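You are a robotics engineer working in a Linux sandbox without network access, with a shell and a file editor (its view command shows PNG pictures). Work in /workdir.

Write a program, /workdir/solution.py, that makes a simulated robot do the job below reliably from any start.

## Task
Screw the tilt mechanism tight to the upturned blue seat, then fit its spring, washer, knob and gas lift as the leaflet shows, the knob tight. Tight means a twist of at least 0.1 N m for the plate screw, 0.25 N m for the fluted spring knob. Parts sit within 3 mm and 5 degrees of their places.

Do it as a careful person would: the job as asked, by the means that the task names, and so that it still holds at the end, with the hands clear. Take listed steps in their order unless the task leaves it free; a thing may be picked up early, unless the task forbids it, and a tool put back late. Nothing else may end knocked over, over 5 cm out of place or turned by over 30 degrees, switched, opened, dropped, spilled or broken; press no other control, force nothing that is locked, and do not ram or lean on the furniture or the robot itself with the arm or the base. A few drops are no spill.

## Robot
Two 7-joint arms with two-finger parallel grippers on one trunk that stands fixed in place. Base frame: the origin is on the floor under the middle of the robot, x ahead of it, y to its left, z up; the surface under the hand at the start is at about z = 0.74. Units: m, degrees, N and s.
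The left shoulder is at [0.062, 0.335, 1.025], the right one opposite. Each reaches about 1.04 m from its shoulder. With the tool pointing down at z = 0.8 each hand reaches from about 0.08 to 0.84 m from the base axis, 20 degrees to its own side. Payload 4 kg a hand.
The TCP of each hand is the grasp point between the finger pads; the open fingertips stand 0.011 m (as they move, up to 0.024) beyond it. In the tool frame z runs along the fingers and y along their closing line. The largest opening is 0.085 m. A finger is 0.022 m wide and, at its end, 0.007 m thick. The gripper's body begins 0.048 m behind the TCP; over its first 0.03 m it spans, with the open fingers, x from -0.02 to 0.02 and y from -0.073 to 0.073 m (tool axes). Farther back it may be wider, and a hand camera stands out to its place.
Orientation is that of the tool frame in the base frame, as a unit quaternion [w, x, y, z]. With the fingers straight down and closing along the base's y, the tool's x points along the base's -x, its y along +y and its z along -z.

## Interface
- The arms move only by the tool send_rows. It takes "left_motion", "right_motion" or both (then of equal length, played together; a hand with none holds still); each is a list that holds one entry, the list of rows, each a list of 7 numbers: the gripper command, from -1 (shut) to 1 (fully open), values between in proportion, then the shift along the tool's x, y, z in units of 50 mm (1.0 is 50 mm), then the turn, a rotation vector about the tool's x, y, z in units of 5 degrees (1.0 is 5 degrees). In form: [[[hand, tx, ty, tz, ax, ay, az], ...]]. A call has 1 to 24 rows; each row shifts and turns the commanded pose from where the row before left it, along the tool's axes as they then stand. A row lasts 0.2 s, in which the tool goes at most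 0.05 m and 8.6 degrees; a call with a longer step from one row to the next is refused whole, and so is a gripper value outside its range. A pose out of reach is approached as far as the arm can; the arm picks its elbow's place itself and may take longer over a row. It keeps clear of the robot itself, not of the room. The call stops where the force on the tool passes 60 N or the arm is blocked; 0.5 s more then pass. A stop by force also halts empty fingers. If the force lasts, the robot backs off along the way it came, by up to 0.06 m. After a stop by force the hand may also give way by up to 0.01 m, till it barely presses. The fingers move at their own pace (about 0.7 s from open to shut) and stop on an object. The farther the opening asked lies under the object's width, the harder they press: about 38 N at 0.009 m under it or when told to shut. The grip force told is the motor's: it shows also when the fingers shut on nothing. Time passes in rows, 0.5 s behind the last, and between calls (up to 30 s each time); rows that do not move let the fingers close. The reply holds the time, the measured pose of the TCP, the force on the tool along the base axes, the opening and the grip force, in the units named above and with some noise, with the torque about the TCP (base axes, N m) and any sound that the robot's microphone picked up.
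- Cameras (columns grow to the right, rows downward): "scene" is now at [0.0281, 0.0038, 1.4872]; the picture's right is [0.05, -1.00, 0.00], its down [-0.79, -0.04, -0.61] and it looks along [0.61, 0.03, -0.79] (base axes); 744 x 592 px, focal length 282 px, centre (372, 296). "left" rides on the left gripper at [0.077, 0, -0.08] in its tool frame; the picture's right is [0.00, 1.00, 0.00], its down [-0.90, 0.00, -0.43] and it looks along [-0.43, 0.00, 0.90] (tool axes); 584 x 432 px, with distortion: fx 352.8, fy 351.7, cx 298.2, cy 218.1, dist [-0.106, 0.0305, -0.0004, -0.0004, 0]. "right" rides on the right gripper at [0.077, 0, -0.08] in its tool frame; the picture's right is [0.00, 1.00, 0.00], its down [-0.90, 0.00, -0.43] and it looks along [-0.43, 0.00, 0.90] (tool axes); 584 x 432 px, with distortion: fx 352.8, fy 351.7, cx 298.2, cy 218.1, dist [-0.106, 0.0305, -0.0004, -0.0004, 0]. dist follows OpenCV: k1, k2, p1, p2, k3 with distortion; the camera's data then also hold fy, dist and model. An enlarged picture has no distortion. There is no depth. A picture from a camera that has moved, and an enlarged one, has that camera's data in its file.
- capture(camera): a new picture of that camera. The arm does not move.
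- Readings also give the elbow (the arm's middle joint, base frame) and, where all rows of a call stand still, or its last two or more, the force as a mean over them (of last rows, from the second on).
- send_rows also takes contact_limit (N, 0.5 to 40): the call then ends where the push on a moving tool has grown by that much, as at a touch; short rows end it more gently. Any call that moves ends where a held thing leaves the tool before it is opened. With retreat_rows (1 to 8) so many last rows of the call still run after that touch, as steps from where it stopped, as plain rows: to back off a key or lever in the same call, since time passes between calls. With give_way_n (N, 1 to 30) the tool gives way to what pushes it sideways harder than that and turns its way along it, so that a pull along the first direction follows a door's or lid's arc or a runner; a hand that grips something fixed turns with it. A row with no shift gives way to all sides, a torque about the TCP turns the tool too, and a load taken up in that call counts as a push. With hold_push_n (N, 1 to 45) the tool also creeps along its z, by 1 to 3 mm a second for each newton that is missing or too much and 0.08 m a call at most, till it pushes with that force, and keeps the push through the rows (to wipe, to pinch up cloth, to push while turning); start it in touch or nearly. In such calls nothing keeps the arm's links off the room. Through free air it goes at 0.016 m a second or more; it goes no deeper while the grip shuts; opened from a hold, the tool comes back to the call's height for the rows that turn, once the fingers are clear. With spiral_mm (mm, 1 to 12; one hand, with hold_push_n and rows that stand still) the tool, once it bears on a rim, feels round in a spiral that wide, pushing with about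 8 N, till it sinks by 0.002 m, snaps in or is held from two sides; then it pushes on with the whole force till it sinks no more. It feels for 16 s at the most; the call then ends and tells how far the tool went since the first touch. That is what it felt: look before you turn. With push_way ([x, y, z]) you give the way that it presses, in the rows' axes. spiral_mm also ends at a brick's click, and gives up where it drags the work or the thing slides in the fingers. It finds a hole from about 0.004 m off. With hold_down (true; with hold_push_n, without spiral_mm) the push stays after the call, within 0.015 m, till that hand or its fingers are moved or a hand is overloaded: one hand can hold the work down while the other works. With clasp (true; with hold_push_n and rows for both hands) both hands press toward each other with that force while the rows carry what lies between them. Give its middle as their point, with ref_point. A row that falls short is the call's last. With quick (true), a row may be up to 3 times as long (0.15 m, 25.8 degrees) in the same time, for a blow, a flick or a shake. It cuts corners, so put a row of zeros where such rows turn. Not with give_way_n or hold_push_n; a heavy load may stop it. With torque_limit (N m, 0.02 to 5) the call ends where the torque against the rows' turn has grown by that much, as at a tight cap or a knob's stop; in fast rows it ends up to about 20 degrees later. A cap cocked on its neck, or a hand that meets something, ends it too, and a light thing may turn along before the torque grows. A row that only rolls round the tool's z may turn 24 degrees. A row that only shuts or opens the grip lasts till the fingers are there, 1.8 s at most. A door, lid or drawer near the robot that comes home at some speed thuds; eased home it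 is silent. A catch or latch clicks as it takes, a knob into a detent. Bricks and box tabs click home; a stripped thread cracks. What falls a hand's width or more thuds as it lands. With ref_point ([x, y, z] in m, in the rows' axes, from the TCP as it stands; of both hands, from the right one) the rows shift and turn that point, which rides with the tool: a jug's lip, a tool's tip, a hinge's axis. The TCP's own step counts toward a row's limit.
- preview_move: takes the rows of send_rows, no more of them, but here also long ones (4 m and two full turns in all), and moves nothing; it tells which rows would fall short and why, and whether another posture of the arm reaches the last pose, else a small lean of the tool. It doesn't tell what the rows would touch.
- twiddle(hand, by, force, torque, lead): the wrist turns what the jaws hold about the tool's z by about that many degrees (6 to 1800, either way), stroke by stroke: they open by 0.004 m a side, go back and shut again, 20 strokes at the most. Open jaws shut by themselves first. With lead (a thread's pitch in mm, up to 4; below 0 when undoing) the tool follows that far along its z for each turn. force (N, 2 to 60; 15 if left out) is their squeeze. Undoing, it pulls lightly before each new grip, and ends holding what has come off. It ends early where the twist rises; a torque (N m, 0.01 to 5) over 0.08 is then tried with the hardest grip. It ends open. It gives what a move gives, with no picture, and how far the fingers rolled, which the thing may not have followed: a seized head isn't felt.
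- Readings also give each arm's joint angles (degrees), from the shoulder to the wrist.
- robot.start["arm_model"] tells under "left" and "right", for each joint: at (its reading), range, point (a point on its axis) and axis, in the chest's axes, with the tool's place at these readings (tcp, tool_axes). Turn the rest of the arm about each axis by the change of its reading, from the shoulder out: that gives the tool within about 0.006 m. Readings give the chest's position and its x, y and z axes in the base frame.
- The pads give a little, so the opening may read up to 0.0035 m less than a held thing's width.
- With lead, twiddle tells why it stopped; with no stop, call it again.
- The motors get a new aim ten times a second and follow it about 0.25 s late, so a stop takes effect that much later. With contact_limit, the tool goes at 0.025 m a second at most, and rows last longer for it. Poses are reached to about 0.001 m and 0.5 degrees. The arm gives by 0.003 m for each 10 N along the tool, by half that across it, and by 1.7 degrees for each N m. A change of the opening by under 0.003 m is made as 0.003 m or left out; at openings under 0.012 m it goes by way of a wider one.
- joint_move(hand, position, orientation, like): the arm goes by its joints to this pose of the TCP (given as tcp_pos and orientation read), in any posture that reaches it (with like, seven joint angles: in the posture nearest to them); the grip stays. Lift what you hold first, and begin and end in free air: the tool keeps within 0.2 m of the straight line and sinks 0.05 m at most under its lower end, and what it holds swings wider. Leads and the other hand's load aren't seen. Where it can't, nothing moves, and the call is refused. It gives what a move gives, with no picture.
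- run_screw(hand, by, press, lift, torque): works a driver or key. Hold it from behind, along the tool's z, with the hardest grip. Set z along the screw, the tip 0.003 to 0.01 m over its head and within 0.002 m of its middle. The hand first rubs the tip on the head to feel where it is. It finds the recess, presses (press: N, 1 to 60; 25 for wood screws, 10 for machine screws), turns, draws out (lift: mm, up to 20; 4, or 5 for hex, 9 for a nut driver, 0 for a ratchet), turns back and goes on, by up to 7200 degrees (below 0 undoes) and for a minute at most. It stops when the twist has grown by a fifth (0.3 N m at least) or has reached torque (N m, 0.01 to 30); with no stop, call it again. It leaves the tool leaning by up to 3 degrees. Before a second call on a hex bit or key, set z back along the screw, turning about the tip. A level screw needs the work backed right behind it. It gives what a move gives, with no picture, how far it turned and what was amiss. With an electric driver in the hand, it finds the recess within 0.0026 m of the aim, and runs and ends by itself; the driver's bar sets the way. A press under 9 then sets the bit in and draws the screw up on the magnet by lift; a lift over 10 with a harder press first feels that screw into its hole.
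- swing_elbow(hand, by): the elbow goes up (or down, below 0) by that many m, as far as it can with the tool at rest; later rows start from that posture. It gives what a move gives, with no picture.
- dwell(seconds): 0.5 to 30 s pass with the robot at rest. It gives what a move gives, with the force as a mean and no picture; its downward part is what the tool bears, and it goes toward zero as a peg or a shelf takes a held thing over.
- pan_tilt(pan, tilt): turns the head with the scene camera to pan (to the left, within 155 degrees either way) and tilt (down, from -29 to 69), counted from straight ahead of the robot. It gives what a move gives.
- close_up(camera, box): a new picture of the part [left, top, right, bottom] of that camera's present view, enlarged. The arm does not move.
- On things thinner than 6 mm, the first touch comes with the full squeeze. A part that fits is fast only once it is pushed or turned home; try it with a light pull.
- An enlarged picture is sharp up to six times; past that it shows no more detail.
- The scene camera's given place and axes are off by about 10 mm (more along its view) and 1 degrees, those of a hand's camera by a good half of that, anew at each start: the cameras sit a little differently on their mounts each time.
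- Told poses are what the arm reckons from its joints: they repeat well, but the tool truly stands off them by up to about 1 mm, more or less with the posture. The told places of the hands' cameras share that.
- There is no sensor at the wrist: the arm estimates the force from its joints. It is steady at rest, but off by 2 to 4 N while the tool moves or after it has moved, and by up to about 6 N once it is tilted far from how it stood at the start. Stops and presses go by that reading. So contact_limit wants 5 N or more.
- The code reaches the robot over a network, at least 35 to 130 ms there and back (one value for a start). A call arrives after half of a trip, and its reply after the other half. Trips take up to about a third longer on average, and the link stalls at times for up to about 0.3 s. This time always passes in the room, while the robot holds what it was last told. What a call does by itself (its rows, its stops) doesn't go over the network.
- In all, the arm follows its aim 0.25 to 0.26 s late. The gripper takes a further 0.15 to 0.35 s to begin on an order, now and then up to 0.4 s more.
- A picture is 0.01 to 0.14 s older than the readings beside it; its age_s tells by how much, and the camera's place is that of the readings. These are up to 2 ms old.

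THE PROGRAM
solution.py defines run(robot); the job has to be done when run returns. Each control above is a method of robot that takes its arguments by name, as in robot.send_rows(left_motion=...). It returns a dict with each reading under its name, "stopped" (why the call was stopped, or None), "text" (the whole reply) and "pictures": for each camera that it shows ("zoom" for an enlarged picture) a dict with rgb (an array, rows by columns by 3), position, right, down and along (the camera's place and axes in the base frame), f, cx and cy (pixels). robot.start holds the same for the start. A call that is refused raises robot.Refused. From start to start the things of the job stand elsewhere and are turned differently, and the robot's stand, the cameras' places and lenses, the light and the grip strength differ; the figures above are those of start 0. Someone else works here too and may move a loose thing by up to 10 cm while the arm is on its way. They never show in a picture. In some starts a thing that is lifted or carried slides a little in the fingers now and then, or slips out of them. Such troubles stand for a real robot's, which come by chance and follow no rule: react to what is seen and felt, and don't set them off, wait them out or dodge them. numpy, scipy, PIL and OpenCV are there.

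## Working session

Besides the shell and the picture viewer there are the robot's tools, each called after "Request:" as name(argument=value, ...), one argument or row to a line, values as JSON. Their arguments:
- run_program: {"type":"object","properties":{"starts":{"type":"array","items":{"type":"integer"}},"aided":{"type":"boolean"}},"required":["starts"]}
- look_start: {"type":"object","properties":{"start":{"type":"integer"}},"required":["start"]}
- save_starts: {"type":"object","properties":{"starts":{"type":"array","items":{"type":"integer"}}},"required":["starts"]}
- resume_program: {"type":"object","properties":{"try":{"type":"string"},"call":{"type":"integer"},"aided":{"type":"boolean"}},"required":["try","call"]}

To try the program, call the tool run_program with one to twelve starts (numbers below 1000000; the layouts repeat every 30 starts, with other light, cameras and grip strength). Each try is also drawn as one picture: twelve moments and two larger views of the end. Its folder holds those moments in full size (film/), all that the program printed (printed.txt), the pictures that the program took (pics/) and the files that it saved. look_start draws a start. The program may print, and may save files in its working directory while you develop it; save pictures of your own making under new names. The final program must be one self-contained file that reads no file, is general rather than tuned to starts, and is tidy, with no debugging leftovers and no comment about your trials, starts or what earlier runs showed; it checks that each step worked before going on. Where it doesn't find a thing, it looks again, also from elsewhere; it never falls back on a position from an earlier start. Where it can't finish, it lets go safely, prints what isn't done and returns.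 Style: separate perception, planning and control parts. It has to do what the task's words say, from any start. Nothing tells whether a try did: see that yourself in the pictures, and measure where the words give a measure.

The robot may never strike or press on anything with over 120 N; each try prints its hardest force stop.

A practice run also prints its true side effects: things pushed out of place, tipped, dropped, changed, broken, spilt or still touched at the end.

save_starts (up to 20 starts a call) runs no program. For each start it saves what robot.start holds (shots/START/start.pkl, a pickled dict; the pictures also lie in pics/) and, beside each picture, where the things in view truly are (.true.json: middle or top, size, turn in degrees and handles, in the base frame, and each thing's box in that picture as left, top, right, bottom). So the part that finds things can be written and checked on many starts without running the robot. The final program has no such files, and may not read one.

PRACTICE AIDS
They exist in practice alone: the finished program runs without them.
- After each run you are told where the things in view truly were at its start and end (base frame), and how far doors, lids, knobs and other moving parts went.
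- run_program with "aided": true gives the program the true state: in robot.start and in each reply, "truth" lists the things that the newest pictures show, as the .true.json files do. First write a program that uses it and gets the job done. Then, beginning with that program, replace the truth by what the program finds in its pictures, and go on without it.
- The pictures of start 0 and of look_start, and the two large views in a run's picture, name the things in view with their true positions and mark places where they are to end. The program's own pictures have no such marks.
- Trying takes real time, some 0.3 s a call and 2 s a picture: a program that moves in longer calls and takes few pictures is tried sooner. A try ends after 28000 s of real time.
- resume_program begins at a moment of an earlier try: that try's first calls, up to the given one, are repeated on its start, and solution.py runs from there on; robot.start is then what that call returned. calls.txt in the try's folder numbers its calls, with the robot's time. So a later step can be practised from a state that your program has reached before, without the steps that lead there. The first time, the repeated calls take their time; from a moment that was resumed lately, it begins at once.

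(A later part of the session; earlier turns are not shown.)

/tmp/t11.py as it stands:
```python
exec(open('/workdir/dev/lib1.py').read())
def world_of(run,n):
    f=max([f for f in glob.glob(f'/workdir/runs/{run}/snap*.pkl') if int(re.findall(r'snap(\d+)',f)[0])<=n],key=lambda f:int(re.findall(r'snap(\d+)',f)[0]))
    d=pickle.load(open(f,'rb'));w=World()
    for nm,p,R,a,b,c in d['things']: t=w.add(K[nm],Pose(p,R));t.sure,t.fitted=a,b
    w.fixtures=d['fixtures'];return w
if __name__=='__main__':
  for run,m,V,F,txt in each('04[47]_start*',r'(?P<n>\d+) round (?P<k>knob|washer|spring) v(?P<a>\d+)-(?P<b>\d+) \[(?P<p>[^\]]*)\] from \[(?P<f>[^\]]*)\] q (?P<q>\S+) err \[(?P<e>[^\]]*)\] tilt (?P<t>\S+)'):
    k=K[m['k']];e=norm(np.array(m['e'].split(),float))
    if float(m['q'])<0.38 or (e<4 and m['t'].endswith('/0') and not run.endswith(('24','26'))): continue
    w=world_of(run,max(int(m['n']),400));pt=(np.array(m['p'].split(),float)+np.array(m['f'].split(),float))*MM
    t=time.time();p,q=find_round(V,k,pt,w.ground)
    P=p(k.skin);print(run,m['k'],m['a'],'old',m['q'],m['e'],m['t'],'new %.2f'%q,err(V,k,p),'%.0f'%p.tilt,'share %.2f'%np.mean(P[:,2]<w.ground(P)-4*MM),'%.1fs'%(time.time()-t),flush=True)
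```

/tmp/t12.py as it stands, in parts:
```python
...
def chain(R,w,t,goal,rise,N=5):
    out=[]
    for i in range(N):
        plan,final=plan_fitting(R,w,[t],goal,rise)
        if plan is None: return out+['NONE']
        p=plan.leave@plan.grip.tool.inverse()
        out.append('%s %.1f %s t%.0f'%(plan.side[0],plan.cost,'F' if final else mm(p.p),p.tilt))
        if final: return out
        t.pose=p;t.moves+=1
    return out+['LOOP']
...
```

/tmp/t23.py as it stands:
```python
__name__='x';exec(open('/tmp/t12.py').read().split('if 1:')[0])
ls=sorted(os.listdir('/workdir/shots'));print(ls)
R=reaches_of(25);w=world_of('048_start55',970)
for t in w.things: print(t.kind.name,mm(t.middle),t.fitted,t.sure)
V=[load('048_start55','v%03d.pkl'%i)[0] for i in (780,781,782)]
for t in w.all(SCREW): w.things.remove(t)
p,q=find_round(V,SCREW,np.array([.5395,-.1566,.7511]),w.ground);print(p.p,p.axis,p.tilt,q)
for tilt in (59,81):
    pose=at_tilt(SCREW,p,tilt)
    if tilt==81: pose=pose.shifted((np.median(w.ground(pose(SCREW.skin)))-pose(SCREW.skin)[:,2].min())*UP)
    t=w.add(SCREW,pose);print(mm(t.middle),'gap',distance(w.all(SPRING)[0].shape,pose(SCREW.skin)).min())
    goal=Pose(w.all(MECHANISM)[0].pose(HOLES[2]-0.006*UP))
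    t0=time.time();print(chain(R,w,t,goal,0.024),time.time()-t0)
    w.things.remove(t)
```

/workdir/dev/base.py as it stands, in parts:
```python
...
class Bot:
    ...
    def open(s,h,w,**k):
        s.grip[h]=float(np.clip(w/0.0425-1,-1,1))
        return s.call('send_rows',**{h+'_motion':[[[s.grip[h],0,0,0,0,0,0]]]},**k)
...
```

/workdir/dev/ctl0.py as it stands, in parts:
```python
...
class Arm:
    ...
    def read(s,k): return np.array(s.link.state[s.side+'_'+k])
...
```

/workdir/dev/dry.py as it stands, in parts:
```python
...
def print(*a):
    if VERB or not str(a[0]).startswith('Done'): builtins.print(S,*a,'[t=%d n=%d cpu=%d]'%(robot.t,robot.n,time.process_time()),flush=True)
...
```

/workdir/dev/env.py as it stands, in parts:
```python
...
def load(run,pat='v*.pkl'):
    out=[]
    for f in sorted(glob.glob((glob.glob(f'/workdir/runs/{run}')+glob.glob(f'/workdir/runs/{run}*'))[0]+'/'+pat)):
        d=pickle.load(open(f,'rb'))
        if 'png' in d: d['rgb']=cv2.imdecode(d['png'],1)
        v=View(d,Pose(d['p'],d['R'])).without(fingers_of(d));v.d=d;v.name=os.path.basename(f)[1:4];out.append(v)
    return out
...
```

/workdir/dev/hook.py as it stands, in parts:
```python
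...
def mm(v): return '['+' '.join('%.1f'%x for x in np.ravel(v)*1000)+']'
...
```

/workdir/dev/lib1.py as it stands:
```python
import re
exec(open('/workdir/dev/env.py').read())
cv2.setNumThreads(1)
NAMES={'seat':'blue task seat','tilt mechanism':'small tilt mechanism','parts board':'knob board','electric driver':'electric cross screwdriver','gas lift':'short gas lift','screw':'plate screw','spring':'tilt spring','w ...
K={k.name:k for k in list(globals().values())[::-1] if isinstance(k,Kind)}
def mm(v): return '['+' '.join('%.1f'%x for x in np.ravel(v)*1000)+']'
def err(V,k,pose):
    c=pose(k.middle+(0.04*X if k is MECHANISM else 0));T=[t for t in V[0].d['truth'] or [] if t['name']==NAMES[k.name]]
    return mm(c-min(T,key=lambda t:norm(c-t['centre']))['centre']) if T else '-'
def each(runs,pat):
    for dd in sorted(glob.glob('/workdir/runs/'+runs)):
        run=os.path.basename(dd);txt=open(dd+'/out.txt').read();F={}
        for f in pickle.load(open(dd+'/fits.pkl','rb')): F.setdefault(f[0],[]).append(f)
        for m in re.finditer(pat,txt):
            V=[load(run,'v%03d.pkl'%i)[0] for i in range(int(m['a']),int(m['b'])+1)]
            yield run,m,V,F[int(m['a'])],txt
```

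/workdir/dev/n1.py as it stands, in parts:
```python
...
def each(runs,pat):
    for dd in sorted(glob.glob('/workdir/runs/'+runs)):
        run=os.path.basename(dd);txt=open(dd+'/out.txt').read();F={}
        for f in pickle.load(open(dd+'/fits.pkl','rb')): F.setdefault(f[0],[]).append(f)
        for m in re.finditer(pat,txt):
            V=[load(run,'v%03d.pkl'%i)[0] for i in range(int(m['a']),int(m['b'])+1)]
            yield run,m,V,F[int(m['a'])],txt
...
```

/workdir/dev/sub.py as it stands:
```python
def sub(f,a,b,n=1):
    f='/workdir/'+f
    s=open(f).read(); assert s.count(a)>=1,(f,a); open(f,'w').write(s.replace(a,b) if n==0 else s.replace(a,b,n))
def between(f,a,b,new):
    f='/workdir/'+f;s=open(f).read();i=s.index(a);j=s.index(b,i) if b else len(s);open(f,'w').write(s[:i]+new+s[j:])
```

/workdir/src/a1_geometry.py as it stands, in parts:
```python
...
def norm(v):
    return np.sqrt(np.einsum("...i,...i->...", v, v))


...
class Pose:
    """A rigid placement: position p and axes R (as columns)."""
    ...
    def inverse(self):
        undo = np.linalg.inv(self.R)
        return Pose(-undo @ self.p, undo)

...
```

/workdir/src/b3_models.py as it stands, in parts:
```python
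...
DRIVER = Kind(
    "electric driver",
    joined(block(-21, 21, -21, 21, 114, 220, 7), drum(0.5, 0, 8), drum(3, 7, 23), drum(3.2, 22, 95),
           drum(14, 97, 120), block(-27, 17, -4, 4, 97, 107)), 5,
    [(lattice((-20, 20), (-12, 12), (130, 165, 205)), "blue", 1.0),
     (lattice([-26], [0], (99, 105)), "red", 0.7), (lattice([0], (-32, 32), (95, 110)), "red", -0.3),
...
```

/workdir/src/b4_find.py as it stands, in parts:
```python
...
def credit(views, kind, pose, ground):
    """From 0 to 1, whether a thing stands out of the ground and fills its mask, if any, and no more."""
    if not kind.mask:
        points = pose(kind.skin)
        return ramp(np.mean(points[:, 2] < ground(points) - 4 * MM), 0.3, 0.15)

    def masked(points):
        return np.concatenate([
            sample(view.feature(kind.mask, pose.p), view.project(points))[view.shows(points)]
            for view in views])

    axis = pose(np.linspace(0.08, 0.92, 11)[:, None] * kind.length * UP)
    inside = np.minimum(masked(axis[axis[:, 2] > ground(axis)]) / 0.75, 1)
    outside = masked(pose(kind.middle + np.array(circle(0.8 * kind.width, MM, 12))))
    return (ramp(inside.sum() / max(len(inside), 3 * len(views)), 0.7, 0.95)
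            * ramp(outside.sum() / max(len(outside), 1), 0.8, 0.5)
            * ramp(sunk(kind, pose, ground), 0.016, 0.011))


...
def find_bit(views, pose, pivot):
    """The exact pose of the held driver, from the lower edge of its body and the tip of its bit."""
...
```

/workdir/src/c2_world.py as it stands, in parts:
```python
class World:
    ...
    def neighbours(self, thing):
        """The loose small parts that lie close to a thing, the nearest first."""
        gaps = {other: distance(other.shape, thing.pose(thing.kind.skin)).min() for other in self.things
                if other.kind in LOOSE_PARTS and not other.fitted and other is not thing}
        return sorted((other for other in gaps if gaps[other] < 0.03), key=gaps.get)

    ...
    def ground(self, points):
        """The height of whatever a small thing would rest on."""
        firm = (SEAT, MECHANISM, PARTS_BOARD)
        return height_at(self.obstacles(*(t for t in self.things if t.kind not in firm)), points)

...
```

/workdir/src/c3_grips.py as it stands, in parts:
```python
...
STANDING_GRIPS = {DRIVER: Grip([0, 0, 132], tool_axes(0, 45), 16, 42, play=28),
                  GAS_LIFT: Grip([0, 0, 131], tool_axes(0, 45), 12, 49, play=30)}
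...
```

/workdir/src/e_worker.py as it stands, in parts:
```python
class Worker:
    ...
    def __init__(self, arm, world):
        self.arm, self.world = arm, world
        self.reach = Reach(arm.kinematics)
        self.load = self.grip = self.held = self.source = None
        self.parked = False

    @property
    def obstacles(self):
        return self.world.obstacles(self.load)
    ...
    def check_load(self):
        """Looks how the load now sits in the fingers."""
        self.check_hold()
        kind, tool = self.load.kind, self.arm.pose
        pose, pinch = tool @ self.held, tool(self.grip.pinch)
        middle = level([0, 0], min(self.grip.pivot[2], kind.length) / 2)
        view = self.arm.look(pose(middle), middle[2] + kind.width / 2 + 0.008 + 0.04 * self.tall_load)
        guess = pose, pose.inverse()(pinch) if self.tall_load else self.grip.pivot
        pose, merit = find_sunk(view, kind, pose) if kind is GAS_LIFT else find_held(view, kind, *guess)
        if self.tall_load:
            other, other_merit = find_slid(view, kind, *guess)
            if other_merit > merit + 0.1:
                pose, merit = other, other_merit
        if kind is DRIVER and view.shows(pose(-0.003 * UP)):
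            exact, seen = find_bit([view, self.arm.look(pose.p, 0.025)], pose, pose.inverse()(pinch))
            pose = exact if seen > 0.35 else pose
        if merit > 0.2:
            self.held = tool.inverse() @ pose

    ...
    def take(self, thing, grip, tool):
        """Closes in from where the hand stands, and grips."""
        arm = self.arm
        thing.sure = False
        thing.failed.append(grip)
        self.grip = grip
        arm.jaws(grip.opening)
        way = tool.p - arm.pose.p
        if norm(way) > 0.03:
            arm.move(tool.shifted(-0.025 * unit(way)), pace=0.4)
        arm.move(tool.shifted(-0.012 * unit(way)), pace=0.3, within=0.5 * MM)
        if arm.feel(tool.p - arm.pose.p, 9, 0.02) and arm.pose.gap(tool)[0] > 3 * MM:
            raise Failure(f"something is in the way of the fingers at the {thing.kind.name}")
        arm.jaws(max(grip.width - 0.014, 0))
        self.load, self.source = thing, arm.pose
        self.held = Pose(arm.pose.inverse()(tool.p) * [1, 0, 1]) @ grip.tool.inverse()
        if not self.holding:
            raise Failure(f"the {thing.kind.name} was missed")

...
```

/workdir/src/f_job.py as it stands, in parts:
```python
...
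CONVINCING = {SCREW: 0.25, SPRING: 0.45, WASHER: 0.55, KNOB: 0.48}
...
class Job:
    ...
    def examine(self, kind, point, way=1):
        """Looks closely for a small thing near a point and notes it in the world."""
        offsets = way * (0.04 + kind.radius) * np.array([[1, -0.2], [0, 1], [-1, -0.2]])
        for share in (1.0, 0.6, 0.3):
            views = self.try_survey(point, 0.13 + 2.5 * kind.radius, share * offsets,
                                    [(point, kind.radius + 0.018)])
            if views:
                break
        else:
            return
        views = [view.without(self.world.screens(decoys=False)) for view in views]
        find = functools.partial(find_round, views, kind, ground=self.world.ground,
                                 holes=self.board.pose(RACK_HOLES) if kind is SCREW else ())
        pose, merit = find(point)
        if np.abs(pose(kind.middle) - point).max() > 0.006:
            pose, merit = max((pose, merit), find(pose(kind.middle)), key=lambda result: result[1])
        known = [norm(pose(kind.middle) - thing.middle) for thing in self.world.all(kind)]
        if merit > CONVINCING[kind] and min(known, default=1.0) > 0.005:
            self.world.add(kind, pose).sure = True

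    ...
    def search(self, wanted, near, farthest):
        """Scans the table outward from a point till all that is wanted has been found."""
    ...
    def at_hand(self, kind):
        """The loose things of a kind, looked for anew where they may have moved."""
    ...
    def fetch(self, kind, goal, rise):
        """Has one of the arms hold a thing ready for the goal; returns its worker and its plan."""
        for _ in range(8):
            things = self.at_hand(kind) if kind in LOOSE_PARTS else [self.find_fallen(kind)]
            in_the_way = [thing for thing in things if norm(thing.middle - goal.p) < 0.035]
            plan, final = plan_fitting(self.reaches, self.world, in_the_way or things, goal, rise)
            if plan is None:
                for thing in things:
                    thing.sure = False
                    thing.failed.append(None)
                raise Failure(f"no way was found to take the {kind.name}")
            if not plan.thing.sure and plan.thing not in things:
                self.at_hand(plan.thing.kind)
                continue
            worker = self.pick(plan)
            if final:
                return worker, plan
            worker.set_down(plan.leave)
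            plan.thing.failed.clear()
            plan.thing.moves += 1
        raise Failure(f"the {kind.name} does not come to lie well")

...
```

```bash
cd /workdir && cat > /tmp/e2.py <<'E'
exec(open('/workdir/dev/sub.py').read())
sub('src/f_job.py','''            if not plan.thing.sure and plan.thing not in things:
                self.at_hand(plan.thing.kind)
                continue
''','''            if plan.thing not in things:
                if not plan.thing.sure:
                    self.at_hand(plan.thing.kind)
                    continue
                for crowded in self.world.neighbours(plan.thing):
                    crowded.sure = False
''')
E
python3 /tmp/e2.py; sed -i 's/        t.pose=p;t.moves+=1/        plan.thing.pose=p;plan.thing.moves+=1;out[-1]=plan.thing.kind.name+" "+out[-1]/' /tmp/t12.py; python3 /tmp/t23.py | tail -4; sleep 400; ls -la /tmp/screwset*; ps aux | grep t22 | head -3
```

```text
[538.8 -157.2 751.9] gap 0.000698572
['spring r 0.2 [577.1 -378.8 740.0] t0', 'r 3.0 F t0'] 6.430707693099976
[538.8 -157.2 753.0] gap 0.19997045
['screw r 2.4 [675.7 -432.1 743.7] t81', 'r 3.4 F t0'] 1.9444963932037354
agent     7880  0.0  0.0   4320  2644 ?        S    01:11   0:00 grep t22ls: cannot access '/tmp/screwset*': No such file or directory
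```

```bash
cd /workdir && grep -B28 -A22 "spring does not go in" runs/048_start58/out.txt | cut -c1-260
```

```text
933 ## Done: screwing the mechanism tight. t=1179
933 plan right spring [595.9 -366.7 756.9] final cost 2.4 -43 47 w [35.0]
940  near pick v142-142 [0.1 1.6 -0.7] q 0.05
940 ## Mishap: the spring is not where it was. t=1192
950  flat v143-144 [-8.5 11.2 0.0] -0.02 q 0.27
957 level tilt mechanism v145-146 [646.3 104.6 795.0] -0.1 q 0.77 err [-1.7 0.6 -0.1] tilt 0/0
970 round spring v147-149 [589.7 -359.2 771.8] from [6.2 -7.6 -14.3] q 0.19 err [77.7 -14.2 14.8] tilt 62/90
970 round spring v147-149 [591.4 -348.1 758.0] from [-1.8 -11.0 13.9] q 0.27 err [79.4 -3.1 1.0] tilt 60/90
984 round spring v154-156 [512.7 -343.0 759.8] from [-6.8 3.3 0.9] q 0.47 err [0.7 2.0 2.8] tilt 0/90
984 round spring v154-156 [512.9 -343.2 759.4] from [-0.2 0.2 0.5] q 0.47 err [0.9 1.8 2.4] tilt 0/90
984 plan right spring [512.9 -343.2 759.4] final cost 0.9 -15 -15 w [35.0]
990  near pick v157-157 [1.6 0.6 -1.7] q 0.42
997  took spring op [33.3] off [0.9 -0.2 2.1] F [-0.7 -2.7  2.3]
1007  near find_stud v158-159 [1.0 -0.1 0.9] q 0.74
1008  held spring v160-160 foot [0.2 -0.1 -0.3] turn 0.4 q 0.38 err [0.3 1.6 2.0] tilt 1/90
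1017   insert False taps 1  -2.3 foot-mouth [-0.4 0.4 12.0]
1023  near find_stud v161-162 [0.8 -0.6 0.4] q 0.70
1024  held spring v163-163 foot [-0.1 -0.1 -0.1] turn 0.3 q 0.43 err [-0.1 1.5 2.6] tilt 1/90
1056   insert False taps 7  -1.9 -1.9 -1.7 -1.8 -1.9 -1.9 -1.9 foot-mouth [1.3 -1.3 11.9]
1066  flat v164-165 [1.2 0.4 0.0] 0.08 q 0.91
1076  near find_stud v166-167 [-0.2 -0.3 2.2] q 0.67
1077  held spring v168-168 foot [0.1 0.0 -0.1] turn 0.2 q 0.46 err [1.0 1.9 2.2] tilt 1/90
1107   insert False taps 7  -3.5 -3.5 -3.6 -3.6 -3.4 -3.4 -3.3 foot-mouth [0.5 -2.0 11.5]
1120  flat v169-170 [-8.3 10.6 0.0] -0.31 q 0.28
1127 level tilt mechanism v171-172 [646.4 104.8 795.0] -0.0 q 0.79 err [-1.6 0.7 -0.1] tilt 0/0
1138  near find_stud v173-174 [0.8 -0.4 1.7] q 0.69
1139  held spring v175-175 foot [0.1 -0.1 -0.1] turn 0.4 q 0.44 err [0.3 1.8 2.7] tilt 1/91
1208   insert False taps 19  -2.3 -2.5 -2.5 -2.6 -2.4 -2.5 -2.5 -2.4 -2.3 -2.4 -2.2 -2.5 -2.3 -2.3 -2.4 -2.5 -2.4 -2.7 -2.6 foot-mouth [2.3 -1.8 12.3]
1208 ## Mishap: the spring does not go in. t=1529
1221   set down, lowerings 1
1231  flat v176-177 [1.2 0.2 0.0] 0.13 q 0.90
1243 round spring v178-180 [512.3 -344.4 757.3] from [1.0 1.3 0.2] q 0.57 err [0.3 -0.4 0.3] tilt 90/90
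1243 plan right spring [512.3 -344.4 757.3] final cost 3.6 43 -47 w [35.0]
1248   joint_move right [ -16   17  -17   90  -34   45 -117]
1253  near pick v181-181 [3.4 3.1 0.7] q 0.62
1259  took spring op [34.7] off [-0.1 1.0 -0.0] F [-2.2 -3.   1.1]
1270  near find_stud v182-183 [-0.5 0.0 5.5] q 0.61
1271  held spring v184-184 foot [-0.1 0.0 0.2] turn 0.3 q 0.67 err [-0.0 0.6 0.6] tilt 0/179
1278   lower to [824.5] foot [647.2 51.3 823.6] F [-0.5 -3.9  1.8]
1278   insert True taps 1  -8.6 foot-mouth [-0.0 -0.0 -74.9]
1288  near proud v185-186 [-1.1 -0.3 2.4] q 0.60
1288 inspect spring [2.4] err [-0.4 0.1 2.2] tilt 0/180
1288 ## Done: fitting the spring. t=1642
1288 plan right washer [567.7 -279.6 762.1] final cost 1.0 14 15 w [40.0]
1292   joint_move right [  8  14   4  80  -2 100  -5]
1296  near pick v187-187 [-1.8 1.0 -1.0] q 0.77
1303  took washer op [40.0] off [-0.3 -0.5 -0.6] F [-3.1 -2.8  0.9]
1313  near find_stud v188-189 [-0.3 -0.7 0.9] q 0.72
1314  held washer v190-190 foot [0.3 0.4 0.5] turn 0.5 q 0.65 err [-0.3 0.7 -0.4] tilt 0/1
1323   lower to [861.4] foot [647.8 51.0 865.4] F [-3.6 -3.2  5.6]
1323   insert True taps 2  -8.4 -28.5 foot-mouth [0.4 0.3 -28.5]
```

```bash
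cd /workdir && for s in 54 60; do grep -B10 -A10 "out of reach" runs/048_start$s/out.txt | cut -c1-200; echo; done; grep -B8 -A8 "drive False" runs/048_start56/out.txt | cut -c1-200
```

```text
656  near pick v129-129 [0.2 -0.2 0.0] q 0.64
662  took screw op [10.8] off [0.7 1.0 -0.3] F [-0.2 -2.9  0. ]
673  near find_hole v130-131 [-0.2 0.9 -0.0] q 0.59
674  held screw v132-132 foot [-0.0 0.2 -0.0] turn 0.6 q 0.53 err [0.1 0.7 0.9] tilt 1/1
680   lower to [790.6] foot [790.1 15.8 790.4] F [-0.2 -2.2 -1. ]
680   insert True taps 1  -8.2 foot-mouth [0.5 -0.5 -8.2]
689   joint_move right [ 23  14   0  84  13  61 -33]
694  near find_hole v133-134 [1.5 0.9 0.0] q 0.87
694  near screw_height v133-134 [-2.2 2.3 -0.7] q 0.76
694 screw 1 [-12.7] askew [3.2]
694 ## Mishap: the place is out of reach. t=783
705  flat v135-136 [-0.3 0.0 0.0] -0.27 q 0.82
713  near find_hole v137-138 [2.0 0.0 -0.0] q 0.78
713  near screw_height v137-138 [-2.3 2.5 0.2] q 0.69
713 screw 1 [-11.8] askew [2.6]
713 plan right screw [551.8 -252.5 754.7] rest cost 6.5 -11 9 w [6.0]
719   joint_move right [ -5  16 -19  85  -7  50  92]
722  near pick v139-139 [0.7 -0.2 0.0] q 0.48
727 ## Mishap: the screw was missed. t=825
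739  flat v140-141 [0.1 -0.3 0.0] 0.09 q 0.82
752 round screw v142-144 [555.6 -254.2 754.0] from [-1.9 2.0 0.0] q 0.30 err [0.6 -0.2 1.0] tilt 81/81

375   joint_move right [  30   17   12   85   13   42 -147]
376   joint_move right [  45   16   18   82  -14   59 -159]
382  near find_hole v74-75 [0.4 -0.0 0.0] q 0.50
383  held screw v76-76 foot [2.4 2.6 0.1] turn 9.6 q 0.51 err [1.8 0.8 -0.9] tilt 10/7
389   lower to [784.8] foot [698.3 50.5 784.7] F [ 0.6 -1.9  1.1]
389   insert True taps 1  -8.5 foot-mouth [0.2 1.1 -13.1]
396   joint_move right [29 15  1 78 -1 77  3]
402  near find_hole v77-78 [2.1 0.4 -0.0] q 0.80
402  near screw_height v77-78 [-5.5 -0.3 0.4] q 0.73
402 screw 0 [-11.6] askew [3.4]
402 ## Mishap: the place is out of reach. t=456
413  flat v79-80 [0.2 0.3 0.0] 0.10 q 0.83
420  near find_hole v81-82 [2.5 0.6 -0.0] q 0.66
420  near screw_height v81-82 [-5.4 -0.2 0.1] q 0.77
420 screw 0 [-11.9] askew [2.9]
433   reseat (upright) rise 0.0
443  near find_hole v83-84 [2.7 0.7 -0.0] q 0.76
443  near screw_height v83-84 [-2.6 -0.9 0.1] q 0.77
443 screw 0 [-11.9] askew [0.3]
443 plan right screw [514.4 -475.3 743.3] rest cost 1.5 9 9 w [11.0]
449   joint_move right [-54  24 -58  76  24  83 155]

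670  slid electric driver v107-107 foot [1.4 -0.1 -1.6] turn 0.3 q 0.69
671  bit v107-108 [0.0 0.0 0.0] q 0.89 tip err [1.6 -2.4 0.2] axis err 0.3
680  near find_hole v109-110 [1.9 -1.3 -0.0] q 0.85
680  near screw_height v109-110 [1.3 -0.4 -0.7] q 0.73
680 screw 0 [-12.7] askew [1.4]
681  held electric driver v111-111 foot [5.3 0.3 0.5] turn 2.3 q 0.58 err [2.8 -1.6 -41.8] tilt 3/0
681  slid electric driver v111-111 foot [2.9 0.1 2.2] turn 3.0 q 0.61
682  bit v111-112 [4.8 0.4 -0.1] q 0.54 tip err [12.4 -0.7 1.2] axis err 4.5
694   drive False seat [([0.683, -0.072, 0.767], -90.0)]
701  near find_hole v113-114 [2.6 -1.4 -0.0] q 0.89
701  near screw_height v113-114 [0.7 -0.5 -0.2] q 0.74
701 screw 0 [-12.2] askew [0.9]
702  held electric driver v115-115 foot [-3.9 0.2 0.1] turn 1.7 q 0.64 err [0.3 -1.7 -42.4] tilt 3/0
702  slid electric driver v115-115 foot [-6.4 0.4 3.2] turn 0.8 q 0.65
703  bit v115-116 [0.0 0.4 -0.5] q 0.52 tip err [7.1 -0.6 0.3] axis err 3.1
714   drive False seat [([0.683, -0.072, 0.767], -90.0)]
720  held electric driver v117-117 foot [-3.6 -1.4 -0.0] turn 1.6 q 0.68 err [-4.4 -2.5 -43.0] tilt 2/3
720  slid electric driver v117-117 foot [-5.3 -1.3 2.3] turn 0.8 q 0.68
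721  bit v117-118 [-0.4 0.0 0.5] q 0.90 tip err [0.3 -2.1 0.6] axis err 1.2
727   lower to [743.0] foot [792.6 -356.6 747.0] F [ 1.3  0.6 -2.1]
727   insert True taps 2  -7.1 -63.0 foot-mouth [-0.7 0.1 -63.0]
737 level electric driver v119-120 [798.5 -356.7 746.0] -0.4 q 0.70 err [2.5 -2.7 -43.0] tilt 0/1
742  near take_standing v121-121 [-1.2 0.4 0.1] q 0.69
749  took electric driver op [49.2] off [0.4 0.3 0.2] F [ 0.2 -0.2  1.7]
```

```bash
cd /workdir && cat runs/04[478]_start*/out.txt | grep " bit " | python3 -c "
import sys,re,numpy as np
R=[]
for l in sys.stdin:
    m=re.search(r'\] q (\S+) tip err \[([^\]]*)\]',l)
    if m: R.append((float(m[1]),*map(float,m[2].split())))
R=np.array(R);e=np.hypot(R[:,1],R[:,2])
for a,b in ((0,.35),(.35,.5),(.5,.6),(.6,.7),(.7,.8),(.8,1)):
    s=(R[:,0]>=a)&(R[:,0]<b);print(a,b,s.sum(),np.sort(e[s]).round(1)[-14:])
"; cat dev/fits.py; python3 dev/fits.py 048_start56 111-112 c2 w700
```

```text
0 0.35 0 []
0.35 0.5 0 []
0.5 0.6 6 [ 1.5  5.9  6.1  6.6  7.1 12.4]
0.6 0.7 7 [0.6 1.5 1.8 1.9 4.8 5.3 7.3]
0.7 0.8 17 [0.7 0.7 0.8 1.3 1.3 1.3 1.6 1.6 1.6 1.8 1.9 2.5 2.5 2.6]
0.8 1 95 [1.9 1.9 1.9 2.  2.  2.1 2.2 2.2 2.3 2.4 2.9 2.9 3.  3.4]
# usage: fits.py RUN v1 v2 ... : shows the views with last fitted outlines
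exec(open('/workdir/dev/env.py').read())
run=sys.argv[1];ids=[];cols=3;w=584;raw=False
for a in sys.argv[2:]:
    if a.startswith('c'): cols=int(a[1:])
    elif a.startswith('w'): w=int(a[1:])
    elif a=='raw': raw=True
    elif '-' in a: ids+=list(range(int(a.split('-')[0]),int(a.split('-')[1])+1))
    else: ids.append(int(a))
d=(glob.glob(f'/workdir/runs/{run}')+glob.glob(f'/workdir/runs/{run}*'))[0]
F=pickle.load(open(d+'/fits.pkl','rb')) if os.path.exists(d+'/fits.pkl') else []
ims=[]
for i in ids:
    v=load(run,'v%03d.pkl'%i)[0];im=draw(v)
    if not raw:
        for f in [f for f in F if f[0]==i][-1:]: draw(v,f[1],im=im,r=2 if w<500 else 1)
    ims.append(label(im,'%d %s'%(i,v.d['tag'])))
show(ims,min(cols,len(ims)),w)
```

View /workdir/pics/s.png

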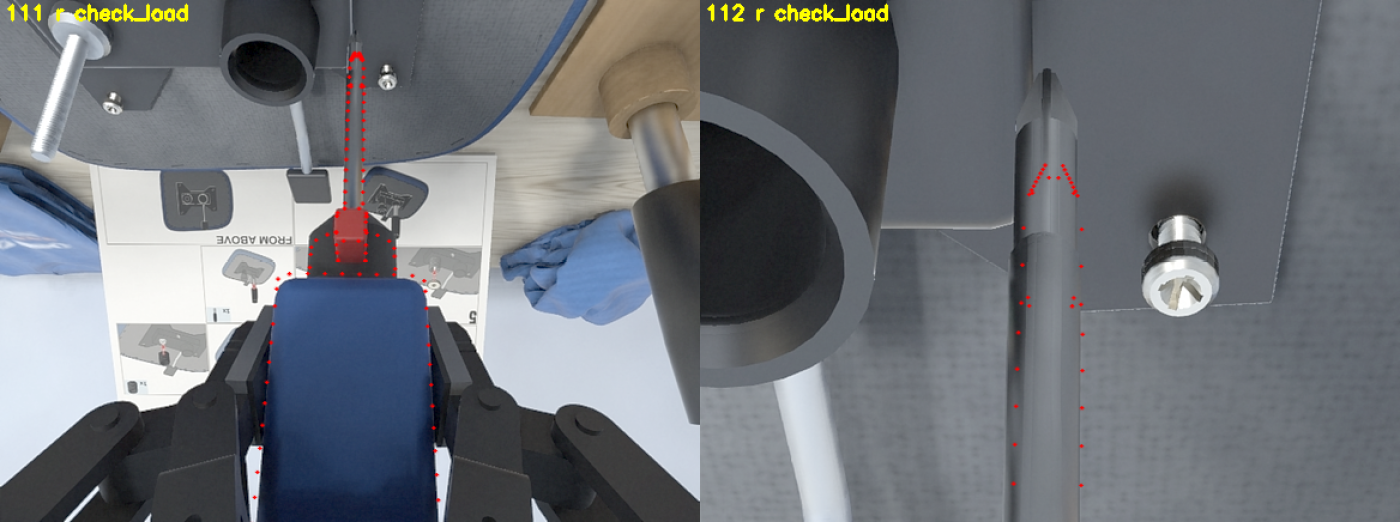

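```bash
cd /workdir && cat > /tmp/t24.py <<'E'
__name__='x';exec(open('/tmp/t11.py').read())
for run,m,V,F,txt in each('04[478]_start*',r'(?P<n>\d+)  bit v(?P<a>\d+)-(?P<b>\d+) \[[^\]]*\] q (?P<q>\S+) tip err \[(?P<e>[^\]]*)\]'):
    e=np.array(m['e'].split(),float)
    if float(m['q'])>0.78 and norm(e[:2])<2.5: continue
    T=[t for t in V[1].d['truth'] if t['name']=='electric cross screwdriver shaft'][0]
    pinch=V[0].d['tool'](STANDING_GRIPS[DRIVER].pinch)
    s=''
    for f in (F[0],F[-1]):
        p=Pose(*f[2]);r,q=find_bit(V,p,p.inverse()(pinch));s+=' | start %s -> %s q %.2f'%(mm(p.p-T['pivot']),mm(r.p-T['pivot']),q)
    print(run,m['a'],s,flush=True)
E
python3 /tmp/t24.py; ls -la /tmp/screwset*
```

```text
047_start24 116  | start [0.2 0.3 -0.2] -> [0.6 -0.4 -0.7] q 0.76 | start [0.4 0.0 -0.2] -> [0.6 -0.3 -0.7] q 0.77
047_start24 128  | start [0.8 0.5 -0.9] -> [-0.7 0.1 -0.9] q 0.81 | start [-0.0 0.3 -0.4] -> [-0.3 -0.2 -0.9] q 0.76
047_start24 134  | start [2.4 0.2 0.0] -> [1.5 0.1 0.5] q 0.71 | start [1.1 -0.3 0.3] -> [1.8 0.1 0.2] q 0.69
047_start26 117  | start [1.3 -0.5 1.0] -> [1.3 -0.1 0.5] q 0.69 | start [0.1 -0.2 0.6] -> [1.3 -0.2 0.6] q 0.75
047_start27 161  | start [0.9 -0.8 -0.5] -> [6.5 -0.0 0.2] q 0.49 | start [1.0 -0.8 -0.9] -> [6.1 -0.4 0.3] q 0.55
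047_start29 114  | start [1.2 1.9 0.0] -> [1.5 2.1 0.0] q 0.81 | start [0.8 1.0 0.5] -> [1.4 2.1 -0.0] q 0.79
047_start29 126  | start [2.7 0.1 0.7] -> [1.1 0.1 0.7] q 0.75 | start [1.3 0.1 1.0] -> [1.3 0.1 0.5] q 0.76
047_start47 159  | start [4.1 -0.6 -0.3] -> [1.3 -0.6 1.3] q 0.72 | start [1.1 -0.6 0.4] -> [1.1 -0.6 1.4] q 0.73
047_start50 128  | start [2.8 -1.3 0.1] -> [2.0 -1.6 0.1] q 0.87 | start [2.4 -1.6 -0.1] -> [2.4 -1.6 -0.1] q 0.88
047_start50 134  | start [3.3 -1.9 0.4] -> [0.5 -1.5 0.9] q 0.79 | start [2.3 -1.3 0.5] -> [0.7 -1.7 1.0] q 0.76
048_start27 232  | start [0.7 -1.3 -0.7] -> [6.2 -0.9 -0.5] q 0.54 | start [2.5 -1.3 -1.1] -> [6.5 -1.0 -1.0] q 0.53
048_start48 107  | start [-0.4 0.0 -0.9] -> [-0.2 0.4 -0.4] q 0.78 | start [0.1 0.4 -0.9] -> [-0.1 0.1 -0.9] q 0.78
048_start50 104  | start [4.2 -0.8 -0.5] -> [3.0 -1.6 -0.5] q 0.85 | start [3.0 -1.4 -0.1] -> [2.6 -1.4 -0.6] q 0.86
048_start54 193  | start [0.6 0.5 1.9] -> [0.0 0.7 1.4] q 0.71 | start [-0.9 0.3 1.7] -> [-0.2 0.7 1.7] q 0.73
048_start54 197  | start [-1.7 1.0 4.3] -> [-0.5 0.6 1.3] q 0.69 | start [-3.6 0.5 4.2] -> [-0.4 0.5 1.1] q 0.66
048_start56 107  | start [1.1 -2.4 0.5] -> [1.9 -2.4 0.0] q 0.87 | start [1.6 -2.4 0.2] -> [1.6 -2.4 0.2] q 0.89
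048_start56 111  | start [2.3 -1.4 0.8] -> [12.2 -0.6 1.3] q 0.55 | start [7.6 -1.1 1.3] -> [12.4 -0.7 1.2] q 0.54
048_start56 115  | start [11.0 -1.2 0.7] -> [20.0 -3.6 2.8] q 0.51 | start [7.1 -1.0 0.8] -> [7.1 -0.6 0.3] q 0.52
048_start56 122  | start [6.8 -2.1 0.6] -> [2.0 -2.8 -0.8] q 0.83 | start [2.3 -2.8 0.1] -> [1.9 -2.8 -0.4] q 0.83
048_start56 126  | start [3.7 -2.4 -0.4] -> [6.5 -3.2 -1.0] q 0.60 | start [4.5 -2.6 -0.4] -> [6.5 -3.4 -0.9] q 0.60
048_start56 134  | start [7.0 2.6 -0.2] -> [4.2 1.9 0.3] q 0.69 | start [6.0 2.3 0.3] -> [4.4 1.9 -0.1] q 0.66
048_start57 128  | start [3.5 -0.4 -0.4] -> [1.5 0.1 0.1] q 0.76 | start [1.5 0.0 0.2] -> [1.9 0.0 -0.3] q 0.76
048_start57 132  | start [2.9 0.2 -0.2] -> [2.1 0.6 0.8] q 0.73 | start [1.7 0.4 0.4] -> [2.5 0.4 0.4] q 0.72
048_start58 114  | start [0.3 0.8 -0.6] -> [3.9 5.0 0.1] q 0.55 | start [-0.7 -0.2 -0.3] -> [3.6 4.7 -0.1] q 0.56
048_start58 118  | start [3.8 5.6 0.6] -> [4.7 2.5 1.0] q 0.68 | start [3.0 3.6 0.8] -> [4.7 2.5 0.8] q 0.65
048_start58 136  | start [1.3 0.7 0.4] -> [0.7 0.1 0.9] q 0.77 | start [0.3 0.2 0.8] -> [0.4 -0.1 0.8] q 0.75
048_start59 130  | start [-0.8 1.6 -0.4] -> [0.4 2.8 -0.9] q 0.71 | start [-0.3 2.0 -0.6] -> [0.2 2.6 -0.6] q 0.72
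048_start59 148  | start [0.1 1.9 0.8] -> [0.1 1.9 0.3] q 0.58 | start [-0.9 1.7 0.4] -> [-0.1 1.9 0.4] q 0.61
048_start59 152  | start [1.3 1.6 0.7] -> [0.1 1.5 1.2] q 0.66 | start [0.4 1.4 0.4] -> [0.4 1.4 0.9] q 0.67
048_start60 112  | start [1.9 -0.5 -0.1] -> [-0.1 -1.6 -0.7] q 0.56 | start [1.0 -1.1 -0.0] -> [0.2 -1.5 -0.5] q 0.57
048_start60 124  | start [2.4 -0.7 -0.3] -> [0.8 -1.1 -0.3] q 0.80 | start [1.4 -0.8 -0.0] -> [1.0 -1.2 -0.5] q 0.78
048_start60 134  | start [-0.0 0.7 2.4] -> [1.6 0.6 0.4] q 0.72 | start [-0.5 0.7 2.4] -> [1.5 0.6 0.4] q 0.74
-rw-r--r-- 1 agent agent 1839106 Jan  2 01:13 /tmp/screwset0.pkl
-rw-r--r-- 1 agent agent 1814078 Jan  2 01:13 /tmp/screwset1.pkl
```

```bash
cd /workdir && cat > /tmp/e3.py <<'E'
exec(open('/workdir/dev/sub.py').read())
sub('src/e_worker.py','''            pose = exact if seen > 0.35 else pose
''','''            self.best_sight = max(self.best_sight, seen)
            if seen < 0.8 * self.best_sight and norm(pose.p - guess[0].p) < 0.008:
                return
            pose = exact if seen > 0.35 else pose
''')
sub('src/e_worker.py','''        self.load, self.source = thing, arm.pose
''','''        self.load, self.source, self.best_sight = thing, arm.pose, 0.0
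''')
sub('src/e_worker.py','''        self.parked = False

    @property
    def obstacles''','''        self.parked, self.best_sight = False, 0.0

    @property
    def obstacles''')
sub('src/e_worker.py','''        """Looks how the load now sits in the fingers."""
''','''        """Looks how the load now sits in the fingers; a dim sight of the driver's bit changes nothing."""
''')
E
python3 /tmp/e3.py; cat > /tmp/t25.py <<'E'
import pickle,numpy as np
np.set_printoptions(precision=2,suppress=True,linewidth=200)
D=pickle.load(open('/tmp/screwset0.pkl','rb'))+pickle.load(open('/tmp/screwset1.pkl','rb'))
def ramp(v,a,b): return np.clip((v-a)/(b-a),0,1)
def cred(r,full,lo=0.7,hi=0.95,rel=None):
    ins,out,sk,mid,tilt=r;n=len(ins)
    ins=np.concatenate(ins);out=np.concatenate(out)
    i=np.minimum(ins/full,1);o=out.sum()/max(len(out),1)
    if rel: o=np.minimum(out/rel,1).sum()/max(len(out),1)
    return ramp(i.sum()/max(len(i),3*n),lo,hi)*ramp(o,0.8,0.5)*ramp(sk,0.016,0.011)
def ev(name,**k):
    G={}
    for d in D:
        sh=[cred(r,**k) for r in d['rec']];b=int(np.argmax([s*a for s,(m,a) in zip(sh,d['res'])]))
        q=sh[b]*d['res'][b][0];mid=d['rec'][b][3];e=min([np.linalg.norm((mid-t)[:2]) for t in d['T']],default=1)
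        e0=min([np.linalg.norm((d['pt']-t)[:2]) for t in d['T']],default=1)
        key=(d['run'],d['a'])
        if key not in G or q>G[key][0]: G[key]=(q,e,e0,d['rec'][b][4],d['t'],d['q'])
    good=sorted((round(v[0],2),k[0][1:3]+k[0][9:]+':'+k[1]) for k,v in G.items() if v[1]<0.004)
    bad=sorted(((round(v[0],2),k[0][1:3]+k[0][9:]+':'+k[1],int(v[1]*1000)) for k,v in G.items() if v[1]>=0.004),reverse=True)
    tl=[(k[0][1:3]+k[0][9:]+':'+k[1],int(v[3]),v[4].split('/')[1]) for k,v in G.items() if v[1]<0.004 and v[0]>0.25 and abs(v[3]-float(v[4].split('/')[1]))>12]
    print(name,k,len(good),len(bad));print(' low good',' '.join('%.2f(%s)'%g for g in good[:16]));print(' high bad',' '.join('%.2f(%s,%d)'%b for b in bad[:14]));print(' tilt',tl)
ev('now',full=0.75);ev('',full=0.5);ev('',full=0.5,rel=0.5);ev('',full=0.4,rel=0.6);ev('',full=0.25,rel=0.5)
E
python3 /tmp/t25.py
```

```text
now {'full': 0.75} 319 397
 low good 0.11(4855:293) 0.15(4855:846) 0.18(4855:780) 0.21(4827:164) 0.23(4428:99) 0.24(4855:785) 0.25(4827:47) 0.25(4854:69) 0.25(4855:79) 0.26(4855:66) 0.27(4856:34) 0.29(4427:768) 0.30(4854:142) 0.31(4747:46) 0.33(4427:185) 0.33(442:85)
 high bad 0.21(4854:50,143) 0.20(4743:3412,82) 0.19(4427:1561,108) 0.18(4740:49,101) 0.18(4431:46,15) 0.17(4856:49,97) 0.17(4743:1788,291) 0.17(4444:57,71) 0.17(4424:166,16) 0.16(4416:58,71) 0.15(4743:1522,340) 0.15(4743:1393,397) 0.14(4743:3179,288) 0.14(4743:2497,288)
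 tilt [('4856:34', 52, '81'), ('4427:768', 17, '0')]
 {'full': 0.5} 319 397
 low good 0.23(4428:99) 0.24(4855:293) 0.25(4854:69) 0.27(4856:34) 0.30(4854:142) 0.31(4827:164) 0.33(442:85) 0.33(4740:107) 0.33(4740:40) 0.33(4740:84) 0.34(4855:785) 0.35(442:34) 0.36(4428:63) 0.36(4743:105) 0.36(4749:158) 0.36(4827:47)
 high bad 0.22(4727:74,90) 0.22(4444:57,71) 0.21(4854:50,143) 0.20(4827:40,97) 0.20(4743:3412,82) 0.20(4427:37,86) 0.19(4431:46,16) 0.19(4427:1561,108) 0.18(4860:40,114) 0.18(4743:1393,396) 0.18(4740:49,101) 0.17(4856:49,97) 0.17(4743:403,289) 0.17(4743:2823,403)
 tilt [('4856:34', 52, '81'), ('4855:785', 51, '81')]
 {'full': 0.5, 'rel': 0.5} 319 397
 low good 0.18(4428:99) 0.23(4854:69) 0.24(4740:40) 0.24(4855:293) 0.26(442:34) 0.27(4743:105) 0.27(4743:72) 0.27(4856:34) 0.29(4748:34) 0.30(4854:142) 0.31(4827:164) 0.31(4848:34) 0.33(442:85) 0.33(4740:107) 0.33(4740:84) 0.34(4855:785)
 high bad 0.22(4727:74,90) 0.20(4743:3412,82) 0.19(4854:50,143) 0.19(4431:46,16) 0.19(4427:1561,108) 0.18(4827:40,89) 0.17(4740:49,101) 0.17(4427:37,86) 0.17(4424:166,16) 0.16(4827:70,88) 0.16(4743:175,470) 0.16(4444:57,71) 0.16(4427:40,91) 0.15(4416:58,71)
 tilt [('4856:34', 52, '81'), ('4855:785', 51, '81')]
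 {'full': 0.4, 'rel': 0.6} 319 397
 low good 0.18(4428:99) 0.23(4854:69) 0.25(4740:40) 0.27(442:34) 0.27(4856:34) 0.28(4743:105) 0.28(4855:785) 0.29(4743:72) 0.29(4855:293) 0.30(4854:142) 0.33(442:85) 0.33(4740:107) 0.33(4740:84) 0.34(4827:164) 0.36(4428:63) 0.36(4748:34)
 high bad 0.24(4727:74,90) 0.21(4427:37,86) 0.20(4743:3412,82) 0.20(4431:46,16) 0.19(4854:50,143) 0.19(4427:1561,108) 0.18(4827:40,89) 0.18(4743:175,470) 0.18(4444:57,71) 0.17(4740:49,101) 0.17(4424:166,16) 0.16(4427:40,91) 0.16(4416:58,71) 0.15(4860:40,114)
 tilt [('4856:34', 52, '81')]
 {'full': 0.25, 'rel': 0.5} 319 397
 low good 0.18(4428:99) 0.23(4854:69) 0.24(4740:40) 0.26(442:34) 0.27(4743:105) 0.27(4743:72) 0.27(4856:34) 0.29(4748:34) 0.30(4854:142) 0.31(4848:34) 0.33(442:85) 0.33(4740:107) 0.33(4740:84) 0.35(4428:63) 0.35(4827:164) 0.35(4843:78)
 high bad 0.27(4727:74,90) 0.21(4743:175,470) 0.20(4743:3412,82) 0.20(4431:46,16) 0.20(4427:37,86) 0.19(4854:50,143) 0.19(4743:3157,554) 0.19(4743:1769,546) 0.19(4743:1757,544) 0.19(4427:1561,108) 0.18(4855:527,251) 0.18(4827:40,89) 0.18(4743:348,548) 0.17(4740:49,101)
 tilt [('4856:34', 52, '81')]
```

```bash
cd /workdir && cat > /tmp/e4.py <<'E'
exec(open('/workdir/dev/sub.py').read())
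sub('src/b4_find.py','ground(axis)]) / 0.75, 1)','ground(axis)]) / 0.5, 1)')
sub('src/f_job.py','''        if merit > CONVINCING[kind] and min(known, default=1.0) > 0.005:
''','''        enough = CONVINCING[kind] * (0.85 if self.vain_searches[kind] else 1.0)
        if merit > enough and min(known, default=1.0) > 0.005:
''')
E
python3 /tmp/e4.py; grep -h "round spring" runs/04[478]_start*/out.txt | awk '{print $(NF-6),$(NF-4),$(NF-3),$(NF-2),$NF}' | sort -n | awk '$1>0.3' | tr '\n' ';' | cut -c1-3500; echo; python3 dev/fits.py 048_start58 154-156 147-149 c3 w500
```

```text
0.47 [0.7 2.0 2.8] 0/90;0.47 [0.9 1.8 2.4] 0/90;0.56 [-0.1 0.3 -0.1] 90/90;0.56 [-0.1 0.3 0.2] 90/90;0.56 [-1.4 0.0 -1.0] 90/90;0.57 [0.3 -0.4 0.3] 90/90;0.71 [-0.3 -1.3 0.9] 22/20;0.72 [-0.2 -0.9 0.8] 20/20;0.76 [-0.0 -0.3 -0.9] 0/0;0.76 [-0.5 -0.6 -0.5] 0/0;0.76 [-0.9 0.1 -1.5] 0/0;0.76 [-0.9 0.1 -1.5] 0/0;0.76 [-1.1 0.6 -0.2] 0/0;0.76 [-1.2 0.6 -0.2] 0/0;0.76 [0.2 0.3 0.0] 0/0;0.77 [-0.1 -0.1 -0.4] 0/0;0.77 [-0.1 -0.6 -0.1] 0/0;0.77 [-0.1 0.7 -0.0] 0/0;0.77 [-0.2 0.3 -0.9] 0/0;0.77 [-0.2 0.6 -0.1] 0/0;0.77 [-0.2 0.6 -0.1] 0/0;0.77 [-0.5 -0.4 0.2] 0/0;0.77 [-0.5 -0.5 0.2] 0/0;0.77 [-0.6 -0.2 -0.7] 0/0;0.77 [-0.6 -1.0 -0.5] 0/0;0.77 [-0.6 -1.0 -0.5] 0/0;0.77 [-0.6 0.2 -0.3] 0/0;0.77 [-0.6 0.2 0.2] 0/0;0.77 [-0.7 -0.2 -0.8] 0/0;0.77 [-0.9 -0.8 -0.5] 0/0;0.77 [-0.9 -0.8 -0.5] 0/0;0.77 [-0.9 0.1 0.5] 0/0;0.77 [-0.9 0.1 0.5] 0/0;0.77 [-1.0 -0.1 -0.3] 0/0;0.77 [-1.0 -0.1 -0.3] 0/0;0.77 [-1.0 0.7 -0.2] 0/0;0.77 [-1.0 0.7 -0.2] 0/0;0.77 [-1.2 -0.5 -0.6] 0/0;0.77 [-1.2 -0.5 -0.8] 0/0;0.77 [-1.2 -0.7 -1.0] 0/0;0.77 [-1.2 -0.7 -1.0] 0/0;0.77 [-1.3 -0.9 -0.8] 0/0;0.77 [-1.5 -0.0 -0.2] 0/0;0.77 [-1.5 -0.0 -0.2] 0/0;0.77 [0.0 0.8 -0.2] 0/0;0.77 [0.1 2.1 -0.3] 0/0;0.77 [0.2 -0.1 0.0] 0/0;0.77 [0.2 -0.1 0.1] 0/0;0.77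 [0.2 -0.1 0.2] 0/0;0.77 [0.2 -0.1 0.2] 0/0;0.77 [0.2 0.3 -0.0] 0/0;0.77 [0.2 2.2 -0.3] 0/0;0.78 [-0.1 -0.6 -0.2] 0/0;0.78 [-0.2 0.3 -0.7] 0/0;0.78 [-0.2 0.7 0.0] 0/0;0.78 [-0.3 -0.7 -0.4] 0/0;0.78 [-0.3 -0.7 -0.5] 0/0;0.78 [-0.8 0.8 0.0] 0/0;0.78 [-0.9 -0.8 -1.0] 0/0;0.78 [-0.9 -0.8 -1.0] 0/0;0.78 [-0.9 0.8 0.0] 0/0;0.78 [-1.0 0.4 -0.1] 0/0;0.78 [-1.3 -0.9 -0.8] 0/0;0.78 [-1.4 -0.6 -1.1] 0/0;0.78 [-1.4 -0.6 -1.1] 0/0;0.78 [-1.6 -0.7 -0.4] 0/0;0.78 [-1.6 -0.7 -0.7] 0/0;0.78 [0.0 0.8 -0.3] 0/0;0.78 [0.1 -1.4 -0.8] 0/0;0.78 [0.1 -1.4 -0.9] 0/0;0.78 [0.2 0.6 -0.1] 0/0;0.78 [0.2 0.6 -0.1] 0/0;0.78 [0.2 0.7 0.2] 0/0;0.78 [0.2 0.7 0.2] 0/0;0.79 [-1.0 0.5 -0.2] 0/0;
```

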